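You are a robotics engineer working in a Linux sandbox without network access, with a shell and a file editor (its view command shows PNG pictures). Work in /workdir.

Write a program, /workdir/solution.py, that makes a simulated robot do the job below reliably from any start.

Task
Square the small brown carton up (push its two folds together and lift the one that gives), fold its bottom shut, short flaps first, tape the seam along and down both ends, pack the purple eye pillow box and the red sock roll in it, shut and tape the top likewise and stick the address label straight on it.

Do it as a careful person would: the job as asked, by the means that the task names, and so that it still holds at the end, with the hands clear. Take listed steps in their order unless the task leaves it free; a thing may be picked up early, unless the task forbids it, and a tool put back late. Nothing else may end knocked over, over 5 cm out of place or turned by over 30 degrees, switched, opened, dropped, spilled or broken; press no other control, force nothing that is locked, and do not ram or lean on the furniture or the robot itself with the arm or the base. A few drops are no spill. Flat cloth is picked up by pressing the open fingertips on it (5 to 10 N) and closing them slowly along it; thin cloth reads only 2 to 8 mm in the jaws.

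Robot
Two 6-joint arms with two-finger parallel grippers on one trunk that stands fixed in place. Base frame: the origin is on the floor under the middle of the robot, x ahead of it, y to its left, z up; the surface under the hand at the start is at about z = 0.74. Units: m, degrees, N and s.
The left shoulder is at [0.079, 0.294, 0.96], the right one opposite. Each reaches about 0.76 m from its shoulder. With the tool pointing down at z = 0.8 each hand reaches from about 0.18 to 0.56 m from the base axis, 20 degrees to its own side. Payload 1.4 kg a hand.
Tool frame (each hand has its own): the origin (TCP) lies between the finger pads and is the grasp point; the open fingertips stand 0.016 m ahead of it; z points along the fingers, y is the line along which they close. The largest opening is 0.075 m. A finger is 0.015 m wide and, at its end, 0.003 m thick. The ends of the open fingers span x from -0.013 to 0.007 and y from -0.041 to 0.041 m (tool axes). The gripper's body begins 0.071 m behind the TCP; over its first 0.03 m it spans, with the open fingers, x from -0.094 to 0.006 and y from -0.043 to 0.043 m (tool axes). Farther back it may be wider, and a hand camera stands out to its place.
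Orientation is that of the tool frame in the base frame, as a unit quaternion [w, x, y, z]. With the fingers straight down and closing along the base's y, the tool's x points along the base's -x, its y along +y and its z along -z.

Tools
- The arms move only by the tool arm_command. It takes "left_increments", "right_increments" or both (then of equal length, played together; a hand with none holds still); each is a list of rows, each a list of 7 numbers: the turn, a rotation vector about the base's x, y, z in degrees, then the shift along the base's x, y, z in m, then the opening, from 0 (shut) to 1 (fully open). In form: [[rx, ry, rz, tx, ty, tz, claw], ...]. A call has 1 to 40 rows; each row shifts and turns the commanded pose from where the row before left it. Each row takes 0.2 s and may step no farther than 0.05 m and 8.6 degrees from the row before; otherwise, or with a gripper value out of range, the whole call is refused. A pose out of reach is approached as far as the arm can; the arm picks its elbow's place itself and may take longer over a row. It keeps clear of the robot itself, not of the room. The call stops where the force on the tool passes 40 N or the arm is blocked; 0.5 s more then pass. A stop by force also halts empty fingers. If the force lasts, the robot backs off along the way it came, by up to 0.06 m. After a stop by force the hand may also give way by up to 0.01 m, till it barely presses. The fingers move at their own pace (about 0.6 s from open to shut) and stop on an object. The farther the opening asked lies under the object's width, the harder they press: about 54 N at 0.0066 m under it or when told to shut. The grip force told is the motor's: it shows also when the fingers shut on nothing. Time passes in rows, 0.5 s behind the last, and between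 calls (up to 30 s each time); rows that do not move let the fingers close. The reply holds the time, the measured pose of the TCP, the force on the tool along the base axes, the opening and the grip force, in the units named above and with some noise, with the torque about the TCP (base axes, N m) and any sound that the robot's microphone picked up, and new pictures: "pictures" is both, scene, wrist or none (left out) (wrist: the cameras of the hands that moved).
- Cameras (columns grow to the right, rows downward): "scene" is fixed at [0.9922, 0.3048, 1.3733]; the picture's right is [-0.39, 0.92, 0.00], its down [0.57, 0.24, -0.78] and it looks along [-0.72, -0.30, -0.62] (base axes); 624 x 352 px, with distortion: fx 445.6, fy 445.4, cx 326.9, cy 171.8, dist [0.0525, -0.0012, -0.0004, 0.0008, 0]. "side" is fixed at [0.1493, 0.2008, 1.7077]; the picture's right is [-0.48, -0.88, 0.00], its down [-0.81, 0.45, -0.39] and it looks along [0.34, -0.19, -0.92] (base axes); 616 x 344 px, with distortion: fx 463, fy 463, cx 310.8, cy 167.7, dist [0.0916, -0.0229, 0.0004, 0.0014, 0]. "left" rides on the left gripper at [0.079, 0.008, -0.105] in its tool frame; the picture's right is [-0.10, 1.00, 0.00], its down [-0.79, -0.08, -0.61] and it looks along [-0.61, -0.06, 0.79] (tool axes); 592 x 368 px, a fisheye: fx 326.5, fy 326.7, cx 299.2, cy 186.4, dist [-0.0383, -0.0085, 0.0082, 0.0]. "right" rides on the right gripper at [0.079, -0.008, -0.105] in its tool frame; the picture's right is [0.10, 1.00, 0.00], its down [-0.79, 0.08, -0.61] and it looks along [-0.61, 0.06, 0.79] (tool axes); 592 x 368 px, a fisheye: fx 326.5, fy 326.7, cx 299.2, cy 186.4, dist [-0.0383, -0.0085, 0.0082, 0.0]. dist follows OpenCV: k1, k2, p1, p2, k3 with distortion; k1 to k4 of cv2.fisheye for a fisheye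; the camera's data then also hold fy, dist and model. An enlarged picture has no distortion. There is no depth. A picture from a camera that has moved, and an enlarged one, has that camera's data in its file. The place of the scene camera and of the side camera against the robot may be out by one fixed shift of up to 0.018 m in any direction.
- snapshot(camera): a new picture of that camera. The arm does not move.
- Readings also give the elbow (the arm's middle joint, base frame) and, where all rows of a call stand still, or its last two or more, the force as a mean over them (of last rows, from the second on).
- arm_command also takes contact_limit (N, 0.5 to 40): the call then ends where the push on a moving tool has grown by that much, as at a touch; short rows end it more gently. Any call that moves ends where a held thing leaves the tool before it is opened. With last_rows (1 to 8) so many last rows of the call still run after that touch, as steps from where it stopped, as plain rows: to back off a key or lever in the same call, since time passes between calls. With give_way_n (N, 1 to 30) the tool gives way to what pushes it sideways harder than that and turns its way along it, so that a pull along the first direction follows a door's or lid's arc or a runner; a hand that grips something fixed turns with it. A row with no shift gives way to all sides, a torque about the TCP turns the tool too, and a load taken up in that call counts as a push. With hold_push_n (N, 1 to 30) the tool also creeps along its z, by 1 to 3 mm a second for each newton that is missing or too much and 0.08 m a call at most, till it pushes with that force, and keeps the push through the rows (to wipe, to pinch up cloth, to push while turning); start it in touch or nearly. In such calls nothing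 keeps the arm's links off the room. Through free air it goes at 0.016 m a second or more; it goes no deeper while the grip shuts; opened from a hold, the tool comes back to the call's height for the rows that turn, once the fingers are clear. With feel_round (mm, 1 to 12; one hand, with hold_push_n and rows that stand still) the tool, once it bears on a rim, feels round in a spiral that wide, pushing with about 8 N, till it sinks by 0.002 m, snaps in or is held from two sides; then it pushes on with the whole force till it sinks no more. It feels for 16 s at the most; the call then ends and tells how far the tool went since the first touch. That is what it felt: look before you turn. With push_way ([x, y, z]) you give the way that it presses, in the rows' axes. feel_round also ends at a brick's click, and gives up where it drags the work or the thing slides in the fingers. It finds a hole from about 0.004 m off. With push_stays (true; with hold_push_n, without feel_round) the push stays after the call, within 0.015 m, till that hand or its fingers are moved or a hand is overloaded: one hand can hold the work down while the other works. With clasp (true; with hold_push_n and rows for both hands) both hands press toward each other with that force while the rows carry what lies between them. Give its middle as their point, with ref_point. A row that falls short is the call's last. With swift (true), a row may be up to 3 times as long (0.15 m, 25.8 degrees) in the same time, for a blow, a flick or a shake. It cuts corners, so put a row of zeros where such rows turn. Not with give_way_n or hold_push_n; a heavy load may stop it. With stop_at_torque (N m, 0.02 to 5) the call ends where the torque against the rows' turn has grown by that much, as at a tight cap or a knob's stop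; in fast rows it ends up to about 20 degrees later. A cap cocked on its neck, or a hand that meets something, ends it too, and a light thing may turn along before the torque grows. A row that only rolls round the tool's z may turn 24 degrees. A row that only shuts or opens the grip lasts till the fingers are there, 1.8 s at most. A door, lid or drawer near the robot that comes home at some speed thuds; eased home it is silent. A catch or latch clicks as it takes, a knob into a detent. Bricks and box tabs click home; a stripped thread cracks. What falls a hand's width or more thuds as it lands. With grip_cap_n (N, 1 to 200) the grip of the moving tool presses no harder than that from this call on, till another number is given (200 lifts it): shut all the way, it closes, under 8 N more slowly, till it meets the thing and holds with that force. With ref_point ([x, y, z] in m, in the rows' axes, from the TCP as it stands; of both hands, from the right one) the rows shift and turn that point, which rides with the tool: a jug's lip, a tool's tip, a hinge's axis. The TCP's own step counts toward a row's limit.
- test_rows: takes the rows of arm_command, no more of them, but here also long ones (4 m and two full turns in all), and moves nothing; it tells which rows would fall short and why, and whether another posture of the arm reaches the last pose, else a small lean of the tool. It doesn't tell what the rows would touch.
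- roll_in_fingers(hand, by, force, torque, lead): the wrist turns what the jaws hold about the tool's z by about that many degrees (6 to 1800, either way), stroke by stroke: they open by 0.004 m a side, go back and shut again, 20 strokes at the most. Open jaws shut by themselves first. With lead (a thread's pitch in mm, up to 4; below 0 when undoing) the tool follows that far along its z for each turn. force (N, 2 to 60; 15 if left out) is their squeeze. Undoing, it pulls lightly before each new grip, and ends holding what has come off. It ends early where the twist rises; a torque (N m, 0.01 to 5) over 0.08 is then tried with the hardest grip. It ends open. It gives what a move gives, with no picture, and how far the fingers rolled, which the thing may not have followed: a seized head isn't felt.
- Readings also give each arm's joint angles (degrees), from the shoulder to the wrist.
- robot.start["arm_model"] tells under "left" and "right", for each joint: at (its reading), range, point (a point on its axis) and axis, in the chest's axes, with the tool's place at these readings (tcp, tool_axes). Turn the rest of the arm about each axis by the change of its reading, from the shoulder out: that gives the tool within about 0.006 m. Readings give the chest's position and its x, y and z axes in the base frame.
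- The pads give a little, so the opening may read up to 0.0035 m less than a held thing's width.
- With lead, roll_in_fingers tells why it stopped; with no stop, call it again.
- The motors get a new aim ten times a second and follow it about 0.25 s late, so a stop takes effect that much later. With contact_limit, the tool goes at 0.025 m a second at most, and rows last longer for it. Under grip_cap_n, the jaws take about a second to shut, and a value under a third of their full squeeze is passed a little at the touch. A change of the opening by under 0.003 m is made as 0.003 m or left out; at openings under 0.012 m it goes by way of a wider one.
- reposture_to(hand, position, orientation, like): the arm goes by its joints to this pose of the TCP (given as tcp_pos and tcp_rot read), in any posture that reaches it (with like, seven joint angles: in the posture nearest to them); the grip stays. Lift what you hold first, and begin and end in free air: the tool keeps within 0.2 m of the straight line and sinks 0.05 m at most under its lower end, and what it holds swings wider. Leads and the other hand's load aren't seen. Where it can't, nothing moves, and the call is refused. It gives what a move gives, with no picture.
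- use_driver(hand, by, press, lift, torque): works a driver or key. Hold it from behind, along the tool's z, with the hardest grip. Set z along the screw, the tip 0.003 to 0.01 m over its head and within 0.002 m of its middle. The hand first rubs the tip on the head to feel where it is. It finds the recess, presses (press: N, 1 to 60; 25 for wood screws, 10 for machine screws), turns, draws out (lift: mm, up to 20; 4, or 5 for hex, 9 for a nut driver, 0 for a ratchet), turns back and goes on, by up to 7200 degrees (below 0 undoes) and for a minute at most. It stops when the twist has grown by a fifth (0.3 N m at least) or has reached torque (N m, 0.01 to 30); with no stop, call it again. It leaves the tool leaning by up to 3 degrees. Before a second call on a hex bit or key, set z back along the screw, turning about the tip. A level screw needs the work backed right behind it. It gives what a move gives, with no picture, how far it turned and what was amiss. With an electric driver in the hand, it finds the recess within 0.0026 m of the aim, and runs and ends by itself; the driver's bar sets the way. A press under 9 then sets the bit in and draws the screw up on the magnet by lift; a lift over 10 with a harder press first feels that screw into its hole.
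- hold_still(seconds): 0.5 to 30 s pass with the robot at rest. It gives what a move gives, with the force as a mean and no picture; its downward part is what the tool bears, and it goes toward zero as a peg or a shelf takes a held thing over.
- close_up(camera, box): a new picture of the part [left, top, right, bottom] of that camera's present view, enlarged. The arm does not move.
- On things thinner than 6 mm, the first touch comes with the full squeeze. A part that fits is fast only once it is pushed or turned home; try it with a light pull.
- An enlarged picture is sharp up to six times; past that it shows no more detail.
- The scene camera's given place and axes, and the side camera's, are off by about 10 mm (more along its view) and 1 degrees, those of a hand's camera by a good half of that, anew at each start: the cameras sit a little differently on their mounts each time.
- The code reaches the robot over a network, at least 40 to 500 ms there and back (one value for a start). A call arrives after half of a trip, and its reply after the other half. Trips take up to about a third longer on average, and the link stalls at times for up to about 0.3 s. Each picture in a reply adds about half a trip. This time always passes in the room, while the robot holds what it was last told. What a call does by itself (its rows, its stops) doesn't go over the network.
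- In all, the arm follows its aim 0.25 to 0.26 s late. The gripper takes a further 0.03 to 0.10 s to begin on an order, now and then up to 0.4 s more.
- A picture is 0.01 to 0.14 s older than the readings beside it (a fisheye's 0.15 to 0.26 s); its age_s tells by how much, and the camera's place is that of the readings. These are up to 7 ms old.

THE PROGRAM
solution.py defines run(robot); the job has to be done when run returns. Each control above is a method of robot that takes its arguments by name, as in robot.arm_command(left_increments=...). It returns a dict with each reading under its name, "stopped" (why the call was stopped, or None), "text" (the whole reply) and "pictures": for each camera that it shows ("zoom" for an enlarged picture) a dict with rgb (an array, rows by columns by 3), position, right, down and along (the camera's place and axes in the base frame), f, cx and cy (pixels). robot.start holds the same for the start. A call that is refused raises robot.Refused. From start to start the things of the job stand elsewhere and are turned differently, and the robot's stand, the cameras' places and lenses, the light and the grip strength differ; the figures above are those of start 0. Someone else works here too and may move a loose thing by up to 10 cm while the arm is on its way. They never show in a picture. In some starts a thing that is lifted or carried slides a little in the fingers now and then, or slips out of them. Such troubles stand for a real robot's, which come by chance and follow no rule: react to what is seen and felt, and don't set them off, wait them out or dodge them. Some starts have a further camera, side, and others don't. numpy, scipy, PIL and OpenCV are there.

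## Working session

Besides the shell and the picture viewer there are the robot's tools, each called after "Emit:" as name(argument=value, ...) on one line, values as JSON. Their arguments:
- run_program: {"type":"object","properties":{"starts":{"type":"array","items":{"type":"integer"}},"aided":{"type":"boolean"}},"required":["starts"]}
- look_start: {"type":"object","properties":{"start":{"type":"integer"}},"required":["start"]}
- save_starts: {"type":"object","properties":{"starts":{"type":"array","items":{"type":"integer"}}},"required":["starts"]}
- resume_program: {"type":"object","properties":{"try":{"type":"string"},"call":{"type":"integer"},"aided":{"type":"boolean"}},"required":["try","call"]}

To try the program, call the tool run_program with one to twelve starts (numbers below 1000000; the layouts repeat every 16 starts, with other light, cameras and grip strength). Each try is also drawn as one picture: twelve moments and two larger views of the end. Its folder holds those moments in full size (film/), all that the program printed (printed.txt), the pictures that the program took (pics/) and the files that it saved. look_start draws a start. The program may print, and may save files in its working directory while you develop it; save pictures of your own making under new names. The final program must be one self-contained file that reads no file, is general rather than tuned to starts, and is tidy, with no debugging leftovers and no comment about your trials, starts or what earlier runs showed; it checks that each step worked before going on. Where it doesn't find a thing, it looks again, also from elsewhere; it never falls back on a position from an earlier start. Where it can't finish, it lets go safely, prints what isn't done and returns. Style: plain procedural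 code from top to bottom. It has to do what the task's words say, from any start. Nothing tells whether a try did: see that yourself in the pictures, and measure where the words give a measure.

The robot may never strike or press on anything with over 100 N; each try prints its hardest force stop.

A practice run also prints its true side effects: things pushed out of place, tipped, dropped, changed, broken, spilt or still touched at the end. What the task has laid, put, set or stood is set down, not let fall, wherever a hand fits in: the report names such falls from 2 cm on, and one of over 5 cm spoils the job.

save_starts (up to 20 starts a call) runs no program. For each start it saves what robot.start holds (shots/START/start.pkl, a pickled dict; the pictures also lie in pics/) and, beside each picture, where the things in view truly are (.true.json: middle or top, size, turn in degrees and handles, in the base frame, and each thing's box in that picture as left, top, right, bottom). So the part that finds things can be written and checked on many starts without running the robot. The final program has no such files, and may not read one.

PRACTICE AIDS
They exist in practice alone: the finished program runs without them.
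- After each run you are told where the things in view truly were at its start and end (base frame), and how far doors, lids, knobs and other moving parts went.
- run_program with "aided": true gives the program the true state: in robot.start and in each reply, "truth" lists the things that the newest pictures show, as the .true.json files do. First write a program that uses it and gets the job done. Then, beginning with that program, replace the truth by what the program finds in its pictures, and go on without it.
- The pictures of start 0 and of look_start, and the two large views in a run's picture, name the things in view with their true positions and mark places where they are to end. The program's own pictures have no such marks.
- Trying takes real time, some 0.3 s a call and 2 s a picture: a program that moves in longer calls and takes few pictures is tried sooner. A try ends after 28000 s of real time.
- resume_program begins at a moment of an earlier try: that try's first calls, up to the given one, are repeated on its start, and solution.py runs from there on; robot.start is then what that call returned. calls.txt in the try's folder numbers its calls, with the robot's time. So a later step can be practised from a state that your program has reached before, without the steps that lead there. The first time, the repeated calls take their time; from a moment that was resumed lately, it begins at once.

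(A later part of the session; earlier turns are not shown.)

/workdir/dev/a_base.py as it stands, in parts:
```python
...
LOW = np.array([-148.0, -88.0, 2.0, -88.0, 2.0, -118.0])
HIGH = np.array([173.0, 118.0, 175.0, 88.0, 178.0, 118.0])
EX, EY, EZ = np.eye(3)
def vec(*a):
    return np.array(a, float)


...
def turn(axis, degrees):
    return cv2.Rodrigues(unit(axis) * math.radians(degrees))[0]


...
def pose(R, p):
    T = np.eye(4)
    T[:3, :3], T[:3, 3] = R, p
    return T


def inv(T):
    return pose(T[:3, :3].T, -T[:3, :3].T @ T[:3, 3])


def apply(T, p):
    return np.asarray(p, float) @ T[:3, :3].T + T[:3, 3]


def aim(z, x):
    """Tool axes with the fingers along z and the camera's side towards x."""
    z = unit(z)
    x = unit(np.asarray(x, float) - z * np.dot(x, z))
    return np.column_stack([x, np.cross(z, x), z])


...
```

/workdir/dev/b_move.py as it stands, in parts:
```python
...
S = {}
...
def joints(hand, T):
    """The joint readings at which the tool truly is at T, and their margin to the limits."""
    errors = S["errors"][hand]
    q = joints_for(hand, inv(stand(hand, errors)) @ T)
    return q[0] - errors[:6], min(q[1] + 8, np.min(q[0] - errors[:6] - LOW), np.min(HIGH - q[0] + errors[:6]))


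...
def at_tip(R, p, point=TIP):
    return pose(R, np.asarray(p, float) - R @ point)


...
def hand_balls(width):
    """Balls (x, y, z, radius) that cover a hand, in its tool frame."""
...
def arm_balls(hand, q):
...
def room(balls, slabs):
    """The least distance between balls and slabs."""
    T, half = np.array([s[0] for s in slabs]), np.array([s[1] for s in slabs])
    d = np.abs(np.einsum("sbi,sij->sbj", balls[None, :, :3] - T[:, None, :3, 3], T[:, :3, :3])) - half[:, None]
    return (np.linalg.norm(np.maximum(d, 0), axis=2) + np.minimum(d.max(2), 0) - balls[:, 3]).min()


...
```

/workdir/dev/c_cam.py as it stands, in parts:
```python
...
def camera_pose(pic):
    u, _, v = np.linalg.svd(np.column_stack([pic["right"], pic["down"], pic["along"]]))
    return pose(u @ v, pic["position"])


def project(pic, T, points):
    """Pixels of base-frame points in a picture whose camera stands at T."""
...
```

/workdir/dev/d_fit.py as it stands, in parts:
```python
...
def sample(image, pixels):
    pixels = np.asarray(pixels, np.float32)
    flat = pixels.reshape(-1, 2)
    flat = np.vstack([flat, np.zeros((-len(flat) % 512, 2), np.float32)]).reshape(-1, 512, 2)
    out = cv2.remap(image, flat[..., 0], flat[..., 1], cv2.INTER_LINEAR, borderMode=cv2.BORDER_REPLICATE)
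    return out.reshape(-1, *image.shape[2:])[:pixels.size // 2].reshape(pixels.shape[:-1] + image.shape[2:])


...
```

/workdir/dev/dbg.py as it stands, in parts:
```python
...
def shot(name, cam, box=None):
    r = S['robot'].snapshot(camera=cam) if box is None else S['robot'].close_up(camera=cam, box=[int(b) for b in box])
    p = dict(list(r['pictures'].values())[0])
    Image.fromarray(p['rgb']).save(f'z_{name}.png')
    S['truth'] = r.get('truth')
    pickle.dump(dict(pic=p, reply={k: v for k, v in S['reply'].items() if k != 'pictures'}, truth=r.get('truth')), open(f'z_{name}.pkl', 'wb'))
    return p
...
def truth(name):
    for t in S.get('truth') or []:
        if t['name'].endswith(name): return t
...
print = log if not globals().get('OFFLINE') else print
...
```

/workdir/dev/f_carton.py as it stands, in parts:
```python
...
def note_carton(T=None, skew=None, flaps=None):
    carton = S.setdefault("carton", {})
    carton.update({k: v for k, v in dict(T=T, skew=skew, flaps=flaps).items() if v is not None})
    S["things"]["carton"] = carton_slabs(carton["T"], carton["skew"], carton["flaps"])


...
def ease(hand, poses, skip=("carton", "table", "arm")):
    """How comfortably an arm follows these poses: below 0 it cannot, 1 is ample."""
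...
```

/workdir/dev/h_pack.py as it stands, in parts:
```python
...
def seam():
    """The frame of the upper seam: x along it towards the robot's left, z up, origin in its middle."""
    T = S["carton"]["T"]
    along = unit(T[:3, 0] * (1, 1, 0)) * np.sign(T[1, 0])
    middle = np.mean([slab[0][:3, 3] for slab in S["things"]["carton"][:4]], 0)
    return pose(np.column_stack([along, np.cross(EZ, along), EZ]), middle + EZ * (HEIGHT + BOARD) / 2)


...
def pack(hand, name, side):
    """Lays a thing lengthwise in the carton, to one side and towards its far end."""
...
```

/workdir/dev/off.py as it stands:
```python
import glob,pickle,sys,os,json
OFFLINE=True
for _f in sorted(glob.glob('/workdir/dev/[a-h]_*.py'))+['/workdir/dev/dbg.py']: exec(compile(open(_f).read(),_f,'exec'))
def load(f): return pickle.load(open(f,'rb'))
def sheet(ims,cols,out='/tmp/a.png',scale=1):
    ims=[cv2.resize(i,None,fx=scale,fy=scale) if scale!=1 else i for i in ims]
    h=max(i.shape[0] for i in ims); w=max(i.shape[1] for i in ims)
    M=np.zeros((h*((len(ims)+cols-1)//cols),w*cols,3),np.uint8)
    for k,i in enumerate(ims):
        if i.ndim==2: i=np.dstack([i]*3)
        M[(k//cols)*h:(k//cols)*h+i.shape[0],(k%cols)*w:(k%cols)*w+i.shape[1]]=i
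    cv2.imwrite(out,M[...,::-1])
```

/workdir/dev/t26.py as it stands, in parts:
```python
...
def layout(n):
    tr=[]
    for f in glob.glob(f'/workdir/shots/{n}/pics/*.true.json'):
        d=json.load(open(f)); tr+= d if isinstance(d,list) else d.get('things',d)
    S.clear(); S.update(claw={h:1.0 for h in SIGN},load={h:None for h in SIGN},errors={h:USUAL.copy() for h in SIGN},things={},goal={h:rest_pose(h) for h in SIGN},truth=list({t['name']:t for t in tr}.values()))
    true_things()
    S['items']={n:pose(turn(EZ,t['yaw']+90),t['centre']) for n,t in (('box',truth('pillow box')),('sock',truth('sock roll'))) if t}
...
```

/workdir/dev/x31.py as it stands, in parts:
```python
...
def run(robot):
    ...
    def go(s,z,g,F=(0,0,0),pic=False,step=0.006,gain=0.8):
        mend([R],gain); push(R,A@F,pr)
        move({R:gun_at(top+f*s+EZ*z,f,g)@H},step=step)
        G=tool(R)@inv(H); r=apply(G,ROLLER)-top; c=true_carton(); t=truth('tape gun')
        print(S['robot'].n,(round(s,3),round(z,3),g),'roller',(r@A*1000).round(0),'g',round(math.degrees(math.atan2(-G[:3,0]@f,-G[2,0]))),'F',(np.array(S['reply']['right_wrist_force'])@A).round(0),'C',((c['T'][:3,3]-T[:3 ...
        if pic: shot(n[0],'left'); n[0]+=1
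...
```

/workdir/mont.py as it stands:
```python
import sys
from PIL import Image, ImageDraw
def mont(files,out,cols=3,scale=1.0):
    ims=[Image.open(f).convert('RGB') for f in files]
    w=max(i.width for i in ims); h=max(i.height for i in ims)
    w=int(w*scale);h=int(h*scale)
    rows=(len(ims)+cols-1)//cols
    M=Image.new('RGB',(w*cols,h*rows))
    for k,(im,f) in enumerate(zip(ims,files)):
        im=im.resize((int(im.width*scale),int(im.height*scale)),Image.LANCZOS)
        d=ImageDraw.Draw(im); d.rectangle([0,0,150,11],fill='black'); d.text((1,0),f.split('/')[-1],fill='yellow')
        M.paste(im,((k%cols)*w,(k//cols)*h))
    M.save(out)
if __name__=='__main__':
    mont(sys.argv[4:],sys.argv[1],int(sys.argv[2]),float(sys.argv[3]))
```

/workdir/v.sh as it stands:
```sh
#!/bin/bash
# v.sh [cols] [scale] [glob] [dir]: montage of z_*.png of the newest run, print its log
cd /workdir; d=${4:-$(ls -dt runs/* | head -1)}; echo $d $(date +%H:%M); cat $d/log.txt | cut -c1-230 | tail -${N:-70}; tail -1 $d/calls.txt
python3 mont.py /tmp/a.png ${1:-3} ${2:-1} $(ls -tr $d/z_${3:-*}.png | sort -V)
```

```bash
cd /workdir; ./v.sh 3 0.8
```

```text
runs/061_start0 00:35
see t 555.5 at [ 0.436 -0.049  0.792] x [-0.8   0.61  0.  ] z [0. 0. 1.] skew 87.7 [90. 90. 90. 90.  2.  1.  1.  0.]
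pack box 0.2365576188713168 [[-0.2588  0.     -0.9659]
 [ 0.0041  0.      0.0135]] [[-30.0, 29.0, -60.0], [-36.0, 29.0, -37.0], [-36.0, 28.0, -13.0], [-29.0, 28.0, 11.0], [-22.0, 23.0, 35.0], [-15.0, 18.0, 59.0], [-8.0, 18.0, 83.0], [-7.0, 18.0, 107.0], [0.0, 18.0, 131.0]]
grip l t 571.9 p [0.3311 0.2793 0.7701] err [-2.8 -0.2 -1.4] 0.5 F [0.7, 0.5, -0.7] w 0.051 m 39 
up l t 573.3 p [0.3297 0.2803 0.8168] err [-4.2  0.8 -4.6] 1.4 F [-0.5, -0.8, -5.3] w 0.051 m 43 
 l t 579.8 p [ 0.4338 -0.0713  0.9518] err [ 1.1 -2.5  0.1] 0.3 F [0.0, 0.0, -0.3] w 0.0513 m 22 
 l t 581.1 p [ 0.4335 -0.0697  0.933 ] err [ 0.3 -0.4  5.1] 0.6 F [0.4, 0.4, -0.5] w 0.0513 m 20 
 l t 582.4 p [ 0.4396 -0.0742  0.9035] err [ 0.9 -0.7 -0.4] 0.3 F [-2.1, 1.2, 0.2] w 0.051 m 23 
 l t 583.7 p [ 0.4419 -0.0788  0.8794] err [ 0.6  2.9 -0.5] 0.2 F [-4.4, 4.1, -0.7] w 0.051 m 25 
 l t 585.0 p [ 0.4436 -0.0874  0.8535] err [-0.7  2.9 -2.6] 0.2 F [-7.4, 6.5, -2.2] w 0.051 m 13 
 l t 586.4 p [ 0.4498 -0.096   0.8333] err [-0.1 -1.4  1.1] 0.8 F [-7.9, 6.3, -0.9] w 0.051 m 12 
 l t 587.7 p [ 0.4476 -0.0942  0.8054] err [-2.   0.9 -3. ] 0.5 F [-1.7, 2.6, -0.5] w 0.051 m 14 
 l t 589.0 p [ 0.441  -0.0884  0.7845] err [-3.5  2.9 -0.2] 0.8 F [1.3, -1.3, -0.2] w 0.051 m 12 
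in t 589.0 at [ 0.437 -0.049  0.792] x [-0.79  0.61  0.  ] z [ 0. -0.  1.] skew 87.7 [90. 90. 90. 90.  2.  1.  1. -0.]
{'name': 'purple eye pillow box', 'centre': [0.446, -0.092, 0.771], 'size': [0.052, 0.125, 0.036], 'yaw': -127.0, 'tilt': 14, 'foot_top_z': [0.747, 0.795]}
out t 596.8 at [ 0.437 -0.049  0.792] x [-0.79  0.61  0.  ] z [ 0. -0.  1.] skew 87.7 [90. 90. 90. 90.  2.  1.  1. -0.]
{'name': 'purple eye pillow box', 'centre': [0.444, -0.093, 0.765], 'size': [0.052, 0.125, 0.036], 'yaw': -127.0, 'tilt': 3, 'foot_top_z': [0.744, 0.786]}
see t 602.2 at [ 0.436 -0.049  0.792] x [-0.79  0.61 -0.  ] z [-0.  0.  1.] skew 87.7 [90. 90. 90. 90.  2.  1.  1. -0.]
pack sock 0.24816827720286408 [[-0.1736  0.     -0.9848]
 [ 0.0108  0.      0.0138]] [[-23.0, -28.0, -58.0], [-17.0, -23.0, -33.0], [-11.0, -23.0, -9.0], [-10.0, -23.0, 14.0], [-10.0, -18.0, 39.0], [-10.0, -18.0, 63.0], [-10.0, -18.0, 87.0], [-10.0, -18.0, 111.0], [-10.0, -18.0, 135.0]]
grip r t 615.8 p [ 0.3593 -0.32    0.7739] err [0.1 0.8 0.2] 0.4 F [0.1, 0.1, 0.5] w 0.0517 m 48 
up r t 617.1 p [ 0.3608 -0.32    0.8217] err [ 1.5  0.7 -2.1] 0.7 F [-1.2, 0.4, -4.9] w 0.0517 m 53 
 r t 626.6 p [ 0.4568 -0.0432  0.9516] err [-1.2 -1.1 -3.7] 0.3 F [5.4, 2.7, 0.9] w 0.0517 m 28 
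 r t 627.9 p [ 0.4562 -0.0421  0.9291] err [-1.8 -0.  -2.2] 0.3 F [7.9, 4.1, 0.3] w 0.0517 m 33 
 r t 629.2 p [ 0.4573 -0.0413  0.9116] err [-0.7  0.8  4.3] 0.5 F [-1.4, -1.7, 0.7] w 0.0517 m 38 
 r t 630.5 p [ 0.4561 -0.0432  0.8854] err [-2.  -1.1  2.1] 0.2 F [0.5, 0.9, 2.1] w 0.0517 m 43 
 r t 631.8 p [ 0.4588 -0.04    0.8604] err [-1.8 -1.3  1.4] 0.2 F [1.8, 1.1, 1.6] w 0.0517 m 51 
 r t 633.1 p [ 0.4587 -0.0398  0.8343] err [-3.  -1.2 -1.5] 0.2 F [-4.3, -2.6, 0.0] w 0.0517 m 50 
 r t 634.4 p [ 0.4659 -0.043   0.8116] err [-0.8 -0.6  0.4] 0.2 F [-2.1, -0.7, 0.1] w 0.0517 m 52 
 r t 635.7 p [ 0.4752 -0.0428  0.7882] err [ 0.6 -0.5  1.5] 0.4 F [2.0, 0.1, 2.1] w 0.0517 m 52 
in t 635.7 at [ 0.437 -0.049  0.792] x [-0.79  0.61  0.  ] z [ 0. -0.  1.] skew 87.7 [90. 90. 90. 90.  2.  1.  1. -0.]
{'name': 'red sock roll', 'centre': [0.485, -0.047, 0.774], 'size': [0.052, 0.116, 0.04], 'yaw': -127.0, 'tilt': 15, 'foot_top_z': [0.748, 0.8]}
out t 642.9 at [ 0.436 -0.05   0.792] x [-0.79  0.61 -0.  ] z [-0. -0.  1.] skew 87.7 [90. 90. 90. 90.  1.  1.  1. -0.]
{'name': 'red sock roll', 'centre': [0.485, -0.044, 0.767], 'size': [0.052, 0.116, 0.04], 'yaw': -125.0, 'tilt': 3, 'foot_top_z': [0.744, 0.791]}
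see t 647.6 at [ 0.436 -0.05   0.792] x [-0.79  0.61 -0.  ] z [-0.  0.  1.] skew 87.7 [90. 90. 90. 90.  2.  1.  1. -0.]
{'name': 'purple eye pillow box', 'centre': [0.442, -0.095, 0.765], 'size': [0.052, 0.125, 0.036], 'yaw': -124.0, 'tilt': 3, 'foot_top_z': [0.744, 0.786]} {'name': 'red sock roll', 'centre': [0.485, -0.044, 0.767], 'size': [0.052,
STATE state time 647.6
602 648.5 s snapshot
```

View /tmp/a.png

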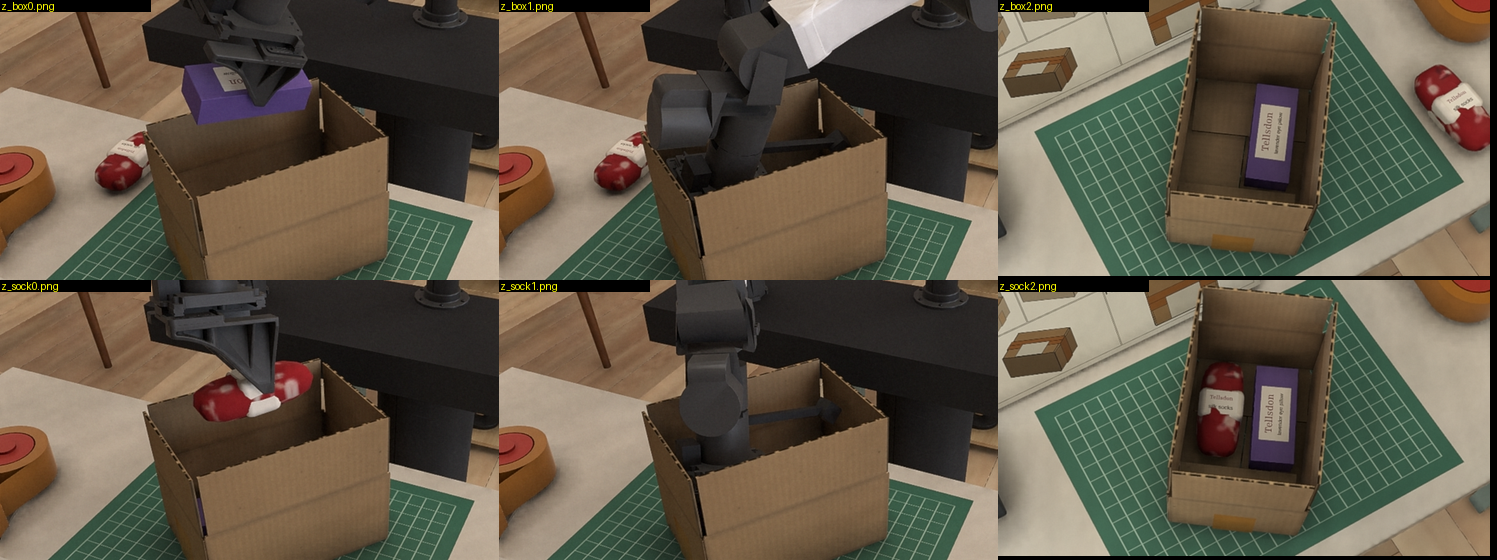

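```bash
cd /workdir
cat > dev/t27.py <<'E'
from t26 import *
ims=[]
k=520
def P(p): p=np.asarray(p); return np.stack([(0.62-p[...,1])*k*0.72,(0.85-p[...,0])*k*0.72],-1).astype(np.int32)
def rect(im,c,size,yaw,col,fill=False):
    pts=np.array([(sx*size[0]/2,sy*size[1]/2,0) for sx,sy in ((1,1),(1,-1),(-1,-1),(-1,1))])@turn(EZ,yaw).T+np.r_[c[:2],0]
    (cv2.fillPoly(im,[P(pts)],col) if fill else cv2.polylines(im,[P(pts)],True,col,1))
L={}
for n in range(16):
    layout(n)
    st=load(f'/workdir/shots/{n}/start.pkl')
    pic=st['pictures'].get('side') or st['pictures']['scene']; C=camera_pose(pic)
    v,u=np.mgrid[0:270,0:490]; pts=np.stack([0.85-v/(k*0.72),0.62-u/(k*0.72),np.full(u.shape,0.745)],-1)
    at=project(pic,C,pts); im=sample(pic['rgb'],at).copy(); im[((at<0)|(at>np.array(pic['rgb'].shape[1::-1]))).any(2)]=60
    for name,col in (('tape gun',(255,128,0)),('sock roll',(255,0,0)),('pillow box',(200,0,255)),('feeder',(0,255,255))):
        t=truth(name)
        if t: rect(im,t['centre'],t['size'],t['yaw'],col); L.setdefault(n,{})[name]=(t['centre'][:2],t['yaw'])
    rect(im,(0.43,-0.05),(0.157,0.227),52,(255,255,0))
    for y in (0.3,-0.3): cv2.circle(im,tuple(P(vec(0.06,y)).tolist()),int(0.5*k*0.72),(0,0,255),1)
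    cv2.putText(im,str(n),(5,20),0,0.7,(255,255,0),2); ims.append(im)
    print(n,L[n], truth('leaflet') and truth('leaflet')['centre'])
sheet(ims,4)
E
cd dev; python3 t27.py
```

```text
0 {'tape gun': ([0.459, -0.448], 5.0), 'sock roll': ([0.37, -0.32], -86.0), 'pillow box': ([0.338, 0.28], -84.0), 'feeder': ([0.546, 0.305], -90.0)} None
1 {'sock roll': ([0.425, -0.303], -84.0), 'pillow box': ([0.428, 0.217], 174.0), 'feeder': ([0.602, 0.329], -94.0)} None
2 {'sock roll': ([0.371, -0.178], -87.0), 'pillow box': ([0.356, 0.341], 92.0)} None
3 {'sock roll': ([0.464, -0.202], -94.0), 'pillow box': ([0.367, 0.347], -47.0), 'feeder': ([0.566, 0.438], -113.0)} None
4 {'sock roll': ([0.37, -0.32], -86.0), 'pillow box': ([0.398, 0.298], -106.0)} None
5 {'sock roll': ([0.439, -0.248], -108.0), 'pillow box': ([0.43, 0.283], -179.0), 'feeder': ([0.552, 0.348], -80.0)} None
6 {'sock roll': ([0.353, -0.266], -105.0), 'pillow box': ([0.333, 0.355], 143.0), 'feeder': ([0.546, 0.355], -90.0)} [0.724, 0.07, 0.873]
7 {'sock roll': ([0.504, -0.164], -109.0), 'pillow box': ([0.538, 0.474], 68.0)} None
8 {'tape gun': ([0.435, -0.423], 6.0), 'sock roll': ([0.334, -0.269], 106.0), 'pillow box': ([0.33, 0.273], -22.0), 'feeder': ([0.508, 0.321], -78.0)} [0.74, -0.007, 0.873]
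9 {'tape gun': ([0.483, -0.312], 26.0), 'sock roll': ([0.389, -0.138], -99.0), 'pillow box': ([0.371, 0.389], 14.0), 'feeder': ([0.528, 0.436], -90.0)} None
10 {'sock roll': ([0.473, -0.276], -69.0), 'pillow box': ([0.333, 0.251], 46.0), 'feeder': ([0.478, 0.284], -86.0)} None
11 {'sock roll': ([0.403, -0.262], -85.0), 'pillow box': ([0.387, 0.293], 25.0), 'feeder': ([0.543, 0.361], -100.0)} None
12 {'tape gun': ([0.503, -0.293], 1.0), 'sock roll': ([0.377, -0.159], 64.0), 'pillow box': ([0.522, 0.315], 91.0)} None
13 {'sock roll': ([0.455, -0.309], -52.0), 'pillow box': ([0.306, 0.255], 169.0), 'feeder': ([0.504, 0.301], -119.0)} None
14 {'sock roll': ([0.412, -0.161], 87.0), 'pillow box': ([0.423, 0.459], 153.0), 'feeder': ([0.586, 0.485], -79.0)} None
15 {'sock roll': ([0.427, -0.248], -85.0), 'pillow box': ([0.306, 0.277], 47.0), 'feeder': ([0.488, 0.336], -108.0)} [0.662, -0.049, 0.873]
```

View /tmp/a.png

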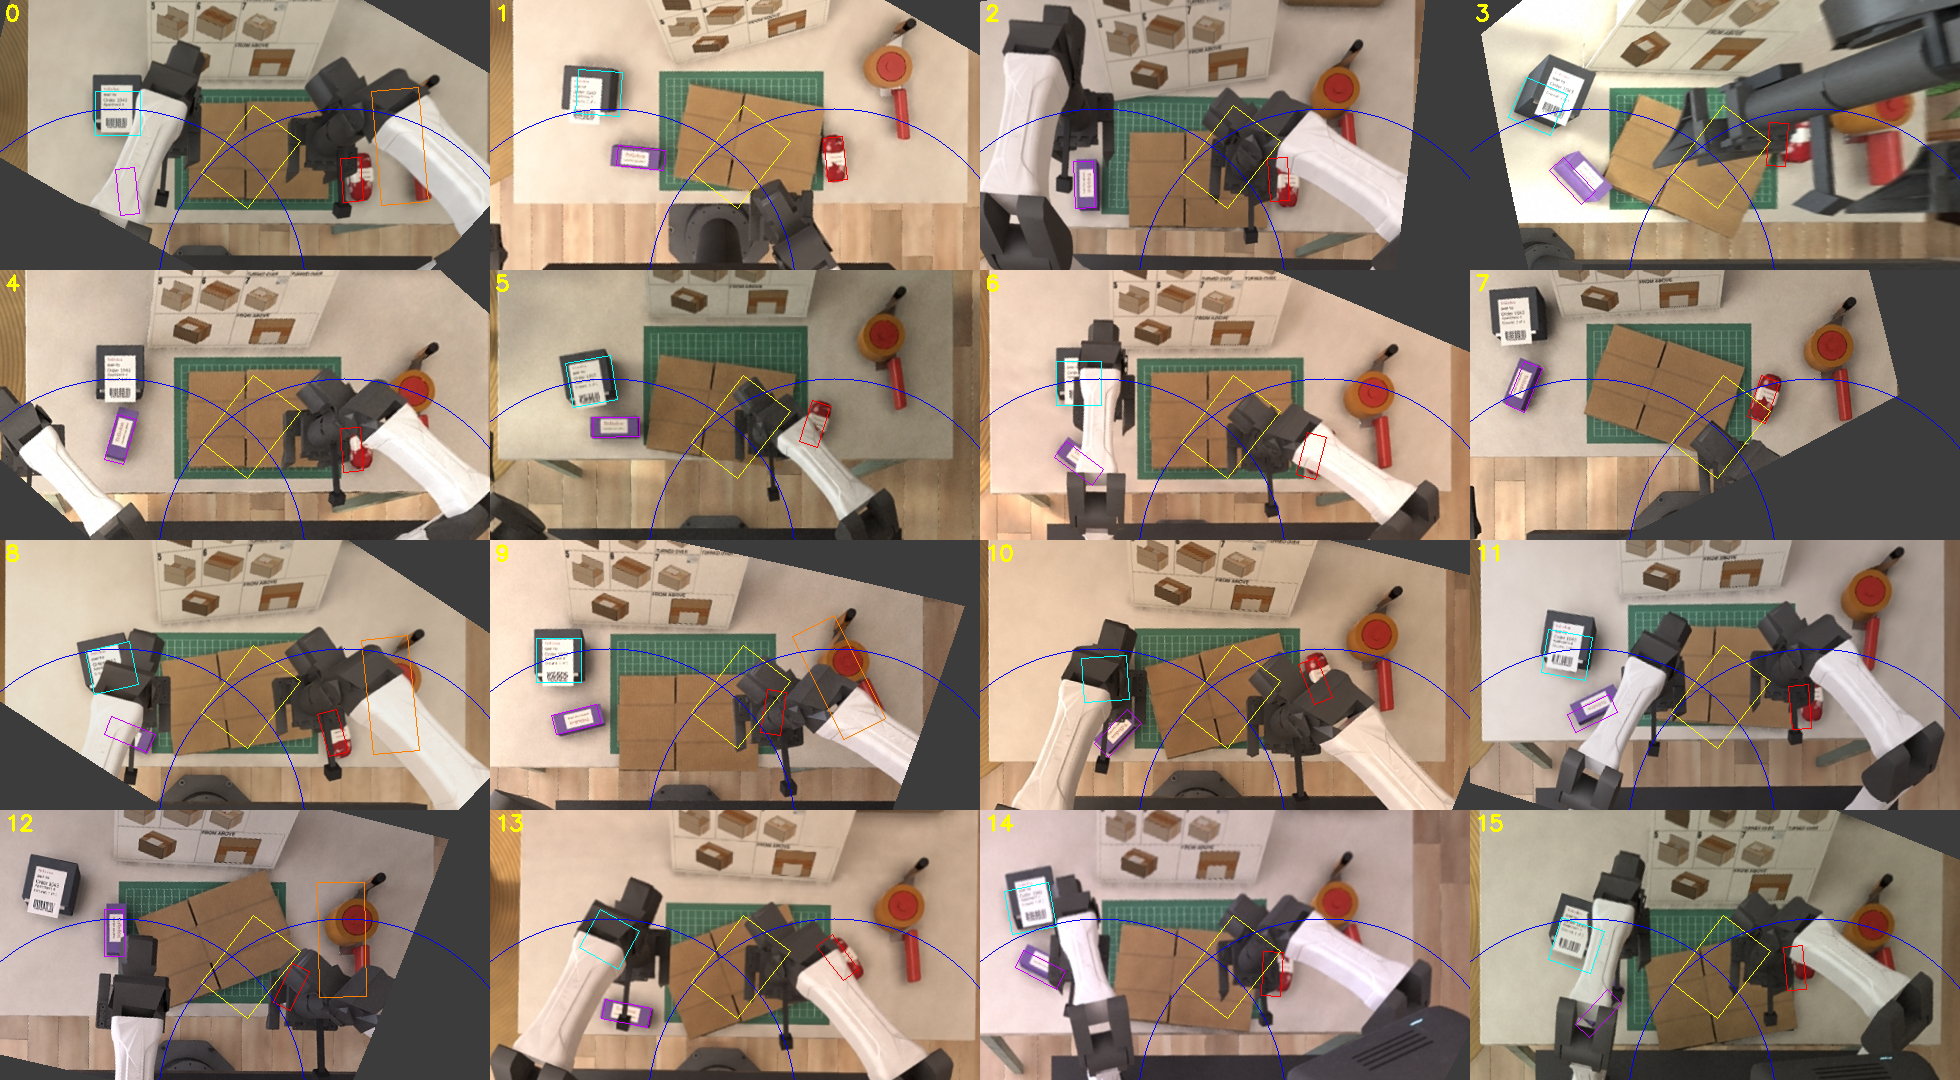

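```bash
cd /workdir; cat > dev/h_tape.py <<'E'


# ---------------------------------------------------------------- taping
# The gun's frame has x from the handle to the roller and z up as it lies on its side.

ROLLER = vec(0.141, -0.0495, 0)
GUN_BALLS = np.array([(0.0355 + 0.03 * math.cos(a), 0.009 + 0.03 * math.sin(a), 0, 0.033) for a in np.arange(6) * math.pi / 3]
                     + [(0.1, -0.025, 0, 0.03), (0.141, -0.0495, 0.012, 0.016), (0.141, -0.0495, -0.012, 0.016)]
                     + [(x, -0.0165, 0, 0.02) for x in np.arange(-0.14, -0.02, 0.025)])


def gun_grip(side, lean, along=-0.045):
    """The tool's pose in the gun's frame, with the camera towards the roller (side 1) or away from it."""
    return pose(aim(turn(EY, -lean) @ -EZ, side * EX), (along, -0.0165, -0.007))


def gun_load(H):
    return np.c_[apply(inv(H), GUN_BALLS[:, :3]), GUN_BALLS[:, 3]]


def gun_at(F, along, up, tilt, bank=0):
    """The gun's pose with its roller's middle at this place by the seam and its handle tilted forward."""
    R = turn(EY, tilt) @ turn(EX, bank) @ np.column_stack([-EZ, -EX, EY])
    return F @ at_tip(R, (along, 0, up), ROLLER)


def strokes(far, near):
    """The roller's places, the gun's tilts and the pushes (forward, down): to the first part of the top, and from there on."""
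    first = [(-0.145, -0.045, far, 0, 0), (-0.128, -0.045, far, 0, 0), (-0.128, -0.045, far, 4, 0)]
    first += [(-0.128, z, far, 7, 0) for z in (-0.045, -0.033, -0.021, -0.01)]
    first += [(-0.128, -0.003, far + 5, 2, 0), (-0.122, 0.014, far / 2 - 5, 0, 0), (-0.1, 0.016, -10, 0, 0)]
    first += [(-0.1, 0.011, -10, 0, down) for down in (0, 4, 8)] + [(s, 0.01, -10, 0, 8) for s in (-0.088, -0.076, -0.064, -0.052)]
    rest = [(s, 0.008, tilt, 0, 8) for s, tilt in zip(np.arange(-0.04, 0.105, 0.018), (-10, -10, -5, 0, 5, 10, 18, 26, 34))]
    rest += [(0.1, 0.008, 45, 0, 4), (0.104, 0.014, near - 12, 0, 0), (0.13, 0.012, near - 4, 0, 0), (0.132, -0.008, near, 0, 0),
             (0.13, -0.022, near, 0, 0), (0.125, -0.022, near, 0, 0)]
    rest += [(0.124, z, near, -4, 0) for z in (-0.022, -0.034, -0.046, -0.058, -0.068)]
    return first, rest


def apart(a, b):
    return (np.linalg.norm(a[:, None, :3] - b[None, :, :3], axis=2) - a[:, None, 3] - b[None, :, 3]).min()


def plan_tape(F, H):
    """How well the seam at F can be taped; the gun's tilts at both walls; the left hand's poses across the seam and beside it."""
    load, claws = S["load"]["right"], dict(S["claw"])
    S["load"]["right"], S["claw"]["right"] = gun_load(H), 0.3

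    def stroke(stages):
        poses = [gun_at(F, *stage[:3]) @ H for stage in stages]
        return ease("right", poses, ("carton", "gun", "arm")), np.vstack([arm_balls("right", joints("right", T)[0]) for T in poses])

    def best_press(options, balls):
        rated = sorted(((ease("left", [T], ("carton", "arm")) - cost, T) for T, cost in options), key=lambda o: -o[0])
        best = (-2, None)
        for rating, T in rated:
            if rating > best[0]:
                best = max(best, (min(rating, apart(arm_balls("left", joints("left", T)[0]), balls) / 0.03), T), key=lambda b: b[0])
        return best

    first = {far: stroke(strokes(far, 0)[0][::4]) for far in (-50, -42, -34, -26)}
    far = max(first, key=lambda f: min(first[f][0], 0.6) - f / 200)
    S["claw"]["left"] = 0.6
    across = best_press([(F @ at_tip(turn(EY, lean) @ aim(-EZ, roll * EX), (along, 0, 0)), abs(along - 0.05) * 5 + abs(lean - 20) / 200)
                         for along in (0.05, 0.065) for lean in range(10, 51, 8) for roll in (1, -1)], first[far][1])
    S["claw"]["left"] = 0.0
    options = [(F @ at_tip(turn(EZ, way) @ turn(EX, lean) @ turn(EZ, roll) @ aim(-EZ, EX), (along, -0.058, 0.002)), lean / 200 + abs(along) * 2)
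               for along in (-0.02, 0.02) for way in (0, 25, 50) for lean in (35, 50) for roll in range(0, 360, 30)]
    best = (-3, None, None)
    for near in (68, 62, 56):
        rating, balls = stroke(strokes(0, near)[1][::3] + [(0.124, -0.068, tilt) for tilt in (near, 34)])
        beside = best_press(options, balls)
        best = max(best, (min(rating, beside[0]) + near / 200 - 0.34, near, beside[1]), key=lambda b: b[0])
    S["load"]["right"], S["claw"] = load, claws
    S["why"] = np.round([first[far][0], across[0], rating, beside[0]], 2)
    return min(first[far][0], across[0], best[0]), far, best[1], across[1], best[2]
E
cat > dev/t28.py <<'E'
from t26 import *
layout(0); S['things']={'x':[(pose(np.eye(3),(2,0,0)),vec(.01,.01,.01))]}
for lean in (15,):
  H=gun_grip(1,lean)
  for x in (0.38,0.43,0.48):
    for y in (-0.08,-0.04,0,0.04,0.08):
        out=[]
        for yaw in (35,45,55,65,75):
            note_carton(pose(turn(EZ,90+yaw),(x,y,0.792)),90,[90]*8)
            t=time.time(); r=plan_tape(seam(),H); out.append('%5.2f %3d %d'%(r[0],r[1],r[2])+str(S['why'].round(1).tolist()).replace(' ','').replace('0.','.'))
        print(lean,x,y,' | '.join(out),round(time.time()-t,1))
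E
cd dev; python3 t28.py
```

```text
15 0.38 -0.08 -0.75 -50 56[.8,1.0,-.7,.2] | -1.88 -50 56[.7,1.0,-1.8,.8] | -1.90 -42 56[.6,1.0,-1.8,.8] | -1.34 -34 68[.6,1.0,-1.8,.8] | -1.89 -26 56[-1.9,1.0,-1.2,.8] 0.1
15 0.38 -0.04 -0.75 -50 56[.8,1.0,-.7,-.5] | -1.88 -50 56[.8,1.0,-1.8,.4] | -1.90 -50 56[.6,1.0,-1.8,.8] | -1.91 -34 56[.7,1.0,-1.8,.8] | -1.36 -26 62[.1,1.0,-1.9,.8] 0.1
15 0.38 0 -1.11 -50 56[.8,1.0,-.7,-1.0] | -1.88 -50 56[.8,1.0,-1.8,-.5] | -1.89 -50 56[.8,1.0,-1.8,.8] | -1.90 -42 56[.7,1.0,-1.8,.8] | -1.39 -26 68[.4,1.0,-1.8,.8] 0.1
15 0.38 0.04 -1.40 -50 62[.8,1.0,-.7,-1.4] | -1.88 -50 56[.8,1.0,-1.8,-1.0] | -1.89 -50 56[.8,1.0,-1.8,-.0] | -1.90 -42 56[.9,1.0,-1.8,.8] | -1.03 -26 68[.3,1.0,-1.8,.8] 0.1
15 0.38 0.08 -1.41 -50 62[.8,1.0,-.7,-1.7] | -1.88 -50 56[.8,1.0,-1.8,-1.3] | -1.89 -50 56[.8,1.0,-1.8,-.9] | -1.89 -42 56[.8,1.0,-1.8,.8] | -1.90 -26 56[-1.6,1.0,-1.8,.8] 0.2
15 0.43 -0.08 -0.10 -50 56[.8,1.0,-.0,.3] | -0.12 -50 56[.8,1.0,-.1,.8] | -0.93 -34 56[.8,1.0,-.9,.8] | -1.57 -26 62[-1.6,1.0,-1.4,.8] | -4.33 -26 56[-4.3,1.0,-1.3,.8] 0.1
15 0.43 -0.04 -0.11 -50 56[.8,1.0,-.0,-.0] | -0.11 -50 56[.8,1.0,-.0,.4] | -0.93 -42 56[.8,1.0,-.9,.8] | -1.20 -26 68[.4,1.0,-1.4,.8] | -3.85 -26 62[-3.8,1.0,-1.7,.8] 0.2
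15 0.43 0 -0.61 -50 56[.8,1.0,-.0,-.6] | -0.12 -50 56[.8,1.0,-.0,-.1] | -0.92 -42 56[1.0,1.0,-.9,.8] | -1.40 -26 56[.6,1.0,-1.3,.8] | -3.67 -26 62[-3.7,1.0,-1.7,.8] 0.2
15 0.43 0.04 -1.31 -50 56[.8,1.0,-.0,-1.2] | -0.84 -50 56[.8,1.0,-.0,-.8] | -0.92 -50 56[.6,1.0,-.9,-.1] | -1.40 -26 56[.5,1.0,-1.3,.8] | -3.74 -26 68[-3.7,1.0,-1.7,.8] 0.2
15 0.43 0.08 -1.93 -50 56[.8,1.0,-.0,-1.9] | -1.04 -50 56[.8,1.0,-.0,-1.0] | -0.91 -42 56[1.0,1.0,-.8,-.6] | -1.39 -26 56[.1,1.0,-1.3,.4] | -4.01 -26 56[-4.0,1.0,-1.7,.8] 0.2
15 0.48 -0.08 -0.11 -50 56[.8,1.0,.8,-.0] |  0.04 -42 56[.9,1.0,.1,.8] | -0.12 -26 56[.2,1.0,-.1,.8] | -3.98 -26 56[-4.0,1.0,-.1,.8] | -6.78 -26 56[-6.8,1.0,-1.2,.8] 0.1
15 0.48 -0.04 -0.31 -50 62[.8,1.0,.8,-.5] |  0.05 -50 56[.6,1.0,.1,.6] | -0.11 -26 56[.6,1.0,-.0,.8] | -3.64 -26 56[-3.6,1.0,-.1,.8] | -6.33 -26 56[-6.3,1.0,-.4,.8] 0.2
15 0.48 0 -0.71 -50 62[.8,1.0,.8,-.8] |  0.05 -50 56[.8,1.0,.1,.2] | -0.11 -26 56[.8,1.0,-.0,.8] | -3.51 -26 56[-3.5,1.0,-.1,.8] | -6.15 -26 56[-6.2,1.0,-.4,.8] 0.1
15 0.48 0.04 -1.42 -50 62[.8,1.0,.8,-1.4] | -0.28 -50 56[.8,1.0,.1,-.2] | -0.10 -26 56[.8,1.0,-.0,.3] | -3.57 -26 56[-3.6,1.0,-.0,.8] | -6.20 -26 56[-6.2,1.0,-.3,.8] 0.2
15 0.48 0.08 -1.74 -50 62[.8,1.0,.8,-1.8] | -0.75 -50 56[.8,1.0,.1,-.7] | -0.29 -26 56[.6,1.0,-.0,-.2] | -3.79 -26 56[-3.8,1.0,-.0,.7] | -6.44 -26 56[-6.4,1.0,-.3,.8] 0.2
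```

```bash
cd /workdir; cat > dev/t29.py <<'E'
from t26 import *
layout(0); S['things']={}
plate=[(pose(np.eye(3), (0.02, 0, 0.88)), vec(0.11, 0.39, 0.03))]
for lean in (5,15,25,35):
  H=gun_grip(1,lean); S['load']['right']=gun_load(H); S['claw']['right']=0.3
  for x,y,yaw in ((0.38,-0.05,30),(0.38,-0.05,40),(0.42,-0.05,40),(0.42,-0.05,50),(0.42,0.02,50),(0.48,-0.05,40),(0.48,0.02,40),(0.48,0.02,50)):
    note_carton(pose(turn(EZ,90+yaw),(x,y,0.792)),90,[90]*8); F=seam(); out=[]
    for st in ((-0.145,-0.045,-50),(-0.145,-0.045,-30),(0,0.008,0),(0.124,-0.068,34),(0.124,-0.068,52),(0.124,-0.068,62)):
        q,m=joints('right',gun_at(F,*st)@H); b=arm_balls('right',q); d=[room(b[i:i+1],plate) for i in range(len(b)-3)]
        out.append('m%3d j%d pl%4d #%2d'%(m,np.argmin(np.minimum(q-LOW,HIGH-q))+1,min(d)*1000,np.argmin(d)))
    print(lean,x,y,yaw,' | '.join(out))
print(len(hand_balls(0.02)),len(GUN_BALLS))
E
cd dev; python3 t29.py; python3 - <<'E'
from PIL import Image
im=Image.open('/workdir/start0/pics/000_scene.png'); im.resize((1248,704)).save('/tmp/a.png')
E
```

```text
5 0.38 -0.05 30 m 18 j4 pl 184 #36 | m 27 j4 pl 171 #36 | m 29 j3 pl 152 # 2 | m 34 j4 pl  43 # 4 | m 29 j5 pl   0 # 1 | m 26 j5 pl -31 # 1
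5 0.38 -0.05 40 m 28 j5 pl 215 #39 | m 34 j5 pl 224 #43 | m 30 j3 pl 168 # 2 | m 27 j4 pl  30 # 4 | m 22 j4 pl  -9 # 4 | m 18 j4 pl -37 #20
5 0.42 -0.05 40 m 29 j5 pl 208 #39 | m 35 j5 pl 232 #39 | m 37 j3 pl 188 #36 | m 27 j4 pl  48 # 1 | m 21 j4 pl   0 # 1 | m 17 j4 pl -31 # 1
5 0.42 -0.05 50 m 24 j5 pl 198 #39 | m 28 j5 pl 222 #39 | m 40 j3 pl 201 #36 | m 22 j4 pl  46 # 1 | m 12 j4 pl  -3 #20 | m  6 j4 pl -31 # 1
5 0.42 0.02 50 m 31 j5 pl 202 #39 | m 37 j5 pl 223 #39 | m 47 j3 pl 204 #36 | m 28 j4 pl  46 # 1 | m 22 j4 pl  -3 #20 | m 18 j4 pl -31 # 1
5 0.48 -0.05 40 m 31 j5 pl 195 #39 | m 36 j5 pl 220 #39 | m 49 j3 pl 224 #36 | m 28 j4 pl  64 #36 | m 22 j4 pl  10 #36 | m 18 j4 pl -25 #36
5 0.48 0.02 40 m 38 j5 pl 202 #39 | m 44 j5 pl 222 #39 | m 52 j4 pl 228 #36 | m 36 j4 pl  67 #36 | m 32 j4 pl  12 #36 | m 30 j4 pl -24 #36
5 0.48 0.02 50 m 23 j5 pl 183 #39 | m 36 j5 pl 208 #39 | m 53 j4 pl 243 #36 | m 29 j4 pl  61 #36 | m 23 j4 pl   6 #36 | m 18 j4 pl -31 # 1
15 0.38 -0.05 30 m 27 j5 pl 214 #43 | m 38 j5 pl 210 #36 | m 38 j3 pl 151 # 2 | m 32 j5 pl  32 # 2 | m 22 j5 pl   7 # 4 | m 18 j5 pl -19 # 1
15 0.38 -0.05 40 m 22 j5 pl 218 #39 | m 31 j5 pl 242 #39 | m 40 j3 pl 167 # 2 | m 39 j5 pl  21 # 2 | m 28 j5 pl -10 #19 | m 24 j5 pl -34 #20
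15 0.42 -0.05 40 m 23 j5 pl 209 #39 | m 32 j5 pl 234 #39 | m 46 j3 pl 205 # 2 | m 45 j5 pl  61 # 2 | m 34 j5 pl  17 # 1 | m 29 j5 pl -19 # 1
15 0.42 -0.05 50 m 18 j5 pl 194 #39 | m 26 j5 pl 222 #39 | m 50 j3 pl 224 # 2 | m 34 j3 pl  55 # 3 | m 32 j4 pl   1 #19 | m 24 j4 pl -31 #20
15 0.42 0.02 50 m 25 j5 pl 200 #39 | m 33 j5 pl 223 #39 | m 56 j3 pl 224 # 2 | m 49 j4 pl  55 # 3 | m 40 j5 pl   1 #19 | m 35 j4 pl -31 #20
15 0.48 -0.05 40 m 25 j5 pl 192 #39 | m 33 j5 pl 219 #39 | m 58 j3 pl 262 # 2 | m 48 j4 pl  95 # 1 | m 40 j4 pl  28 # 1 | m 34 j4 pl -12 # 1
15 0.48 0.02 40 m 31 j5 pl 200 #39 | m 41 j5 pl 222 #39 | m 66 j3 pl 258 #39 | m 50 j5 pl  95 # 1 | m 39 j5 pl  28 # 1 | m 35 j5 pl -12 # 1
15 0.48 0.02 50 m-18 j3 pl 171 #39 | m 33 j5 pl 204 #39 | m 66 j5 pl 255 #39 | m 48 j4 pl  87 # 1 | m 40 j4 pl  19 # 1 | m 33 j4 pl -19 # 1
25 0.38 -0.05 30 m 23 j5 pl 227 #39 | m 36 j5 pl 237 # 2 | m 49 j3 pl 158 # 2 | m 31 j5 pl  22 # 2 | m 19 j5 pl  -2 # 2 | m 14 j5 pl -14 # 4
25 0.38 -0.05 40 m 19 j5 pl 214 #39 | m 31 j5 pl 240 #39 | m 51 j3 pl 174 # 2 | m 37 j5 pl  11 # 2 | m 24 j5 pl -20 # 2 | m 18 j5 pl -33 # 2
25 0.42 -0.05 40 m 20 j5 pl 202 #39 | m 32 j5 pl 231 #39 | m 57 j3 pl 209 # 2 | m 42 j5 pl  48 # 2 | m 28 j5 pl  18 # 3 | m 22 j5 pl -10 # 0
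25 0.42 -0.05 50 m-23 j3 pl 173 #39 | m 27 j5 pl 214 #39 | m 61 j3 pl 228 # 2 | m 44 j3 pl  43 # 2 | m 34 j5 pl   0 #19 | m 27 j5 pl -30 #20
25 0.42 0.02 50 m 10 j5 pl 186 #39 | m 33 j5 pl 218 #39 | m 68 j3 pl 228 # 2 | m 48 j5 pl  43 # 2 | m 34 j5 pl   0 #19 | m 27 j5 pl -30 #20
25 0.48 -0.05 40 m-11 j3 pl 169 #39 | m 33 j5 pl 213 #39 | m 70 j3 pl 261 #39 | m 49 j5 pl 107 # 2 | m 35 j5 pl  41 # 1 | m 28 j5 pl  -3 # 1
25 0.48 0.02 40 m 20 j5 pl 190 #39 | m 39 j5 pl 217 #39 | m 75 j3 pl 254 #39 | m 46 j5 pl 107 # 2 | m 33 j5 pl  41 # 1 | m 27 j5 pl  -3 # 1
25 0.48 0.02 50 m-60 j3 pl 175 #39 | m-15 j3 pl 185 #39 | m 68 j5 pl 252 #39 | m 55 j5 pl 102 # 2 | m 40 j5 pl  33 # 1 | m 34 j5 pl  -7 # 1
35 0.38 -0.05 30 m 22 j5 pl 220 #39 | m 38 j5 pl 243 # 2 | m 61 j3 pl 172 # 2 | m 33 j5 pl  27 # 2 | m 20 j5 pl -11 # 2 | m  8 j5 pl -25 # 2
35 0.38 -0.05 40 m 21 j5 pl 199 #39 | m 34 j5 pl 233 #39 | m 63 j3 pl 187 # 2 | m 37 j5 pl  20 # 2 | m 23 j5 pl -12 # 2 | m 16 j5 pl -36 # 2
35 0.42 -0.05 40 m-11 j3 pl 173 #39 | m 34 j5 pl 222 #39 | m 68 j4 pl 220 # 2 | m 41 j5 pl  46 # 2 | m 25 j5 pl   4 # 2 | m 18 j5 pl -10 # 2
35 0.42 -0.05 50 m-81 j4 pl 176 #39 | m-14 j3 pl 190 #39 | m 66 j4 pl 238 # 2 | m 48 j5 pl  41 # 2 | m 30 j5 pl  -7 # 2 | m 22 j5 pl -26 #20
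35 0.42 0.02 50 m-55 j3 pl 179 #39 | m  9 j3 pl 199 #39 | m 67 j4 pl 238 # 2 | m 46 j5 pl  41 # 2 | m 29 j5 pl  -7 # 2 | m 22 j5 pl -26 #20
35 0.48 -0.05 40 m-66 j3 pl 173 #39 | m-11 j3 pl 188 #39 | m 66 j4 pl 256 #39 | m 47 j5 pl 101 # 2 | m 30 j5 pl  55 # 1 | m 22 j5 pl   7 # 1
35 0.48 0.02 40 m-40 j3 pl 177 #39 | m 13 j3 pl 201 #39 | m 60 j4 pl 247 #39 | m 44 j5 pl 101 # 2 | m 29 j5 pl  55 # 1 | m 22 j5 pl   7 # 1
35 0.48 0.02 50 m-114 j3 pl 178 #39 | m-59 j3 pl 188 #39 | m 56 j4 pl 244 #39 | m 52 j5 pl  94 # 2 | m 35 j5 pl  46 # 1 | m 27 j5 pl   2 # 1
22 14
```

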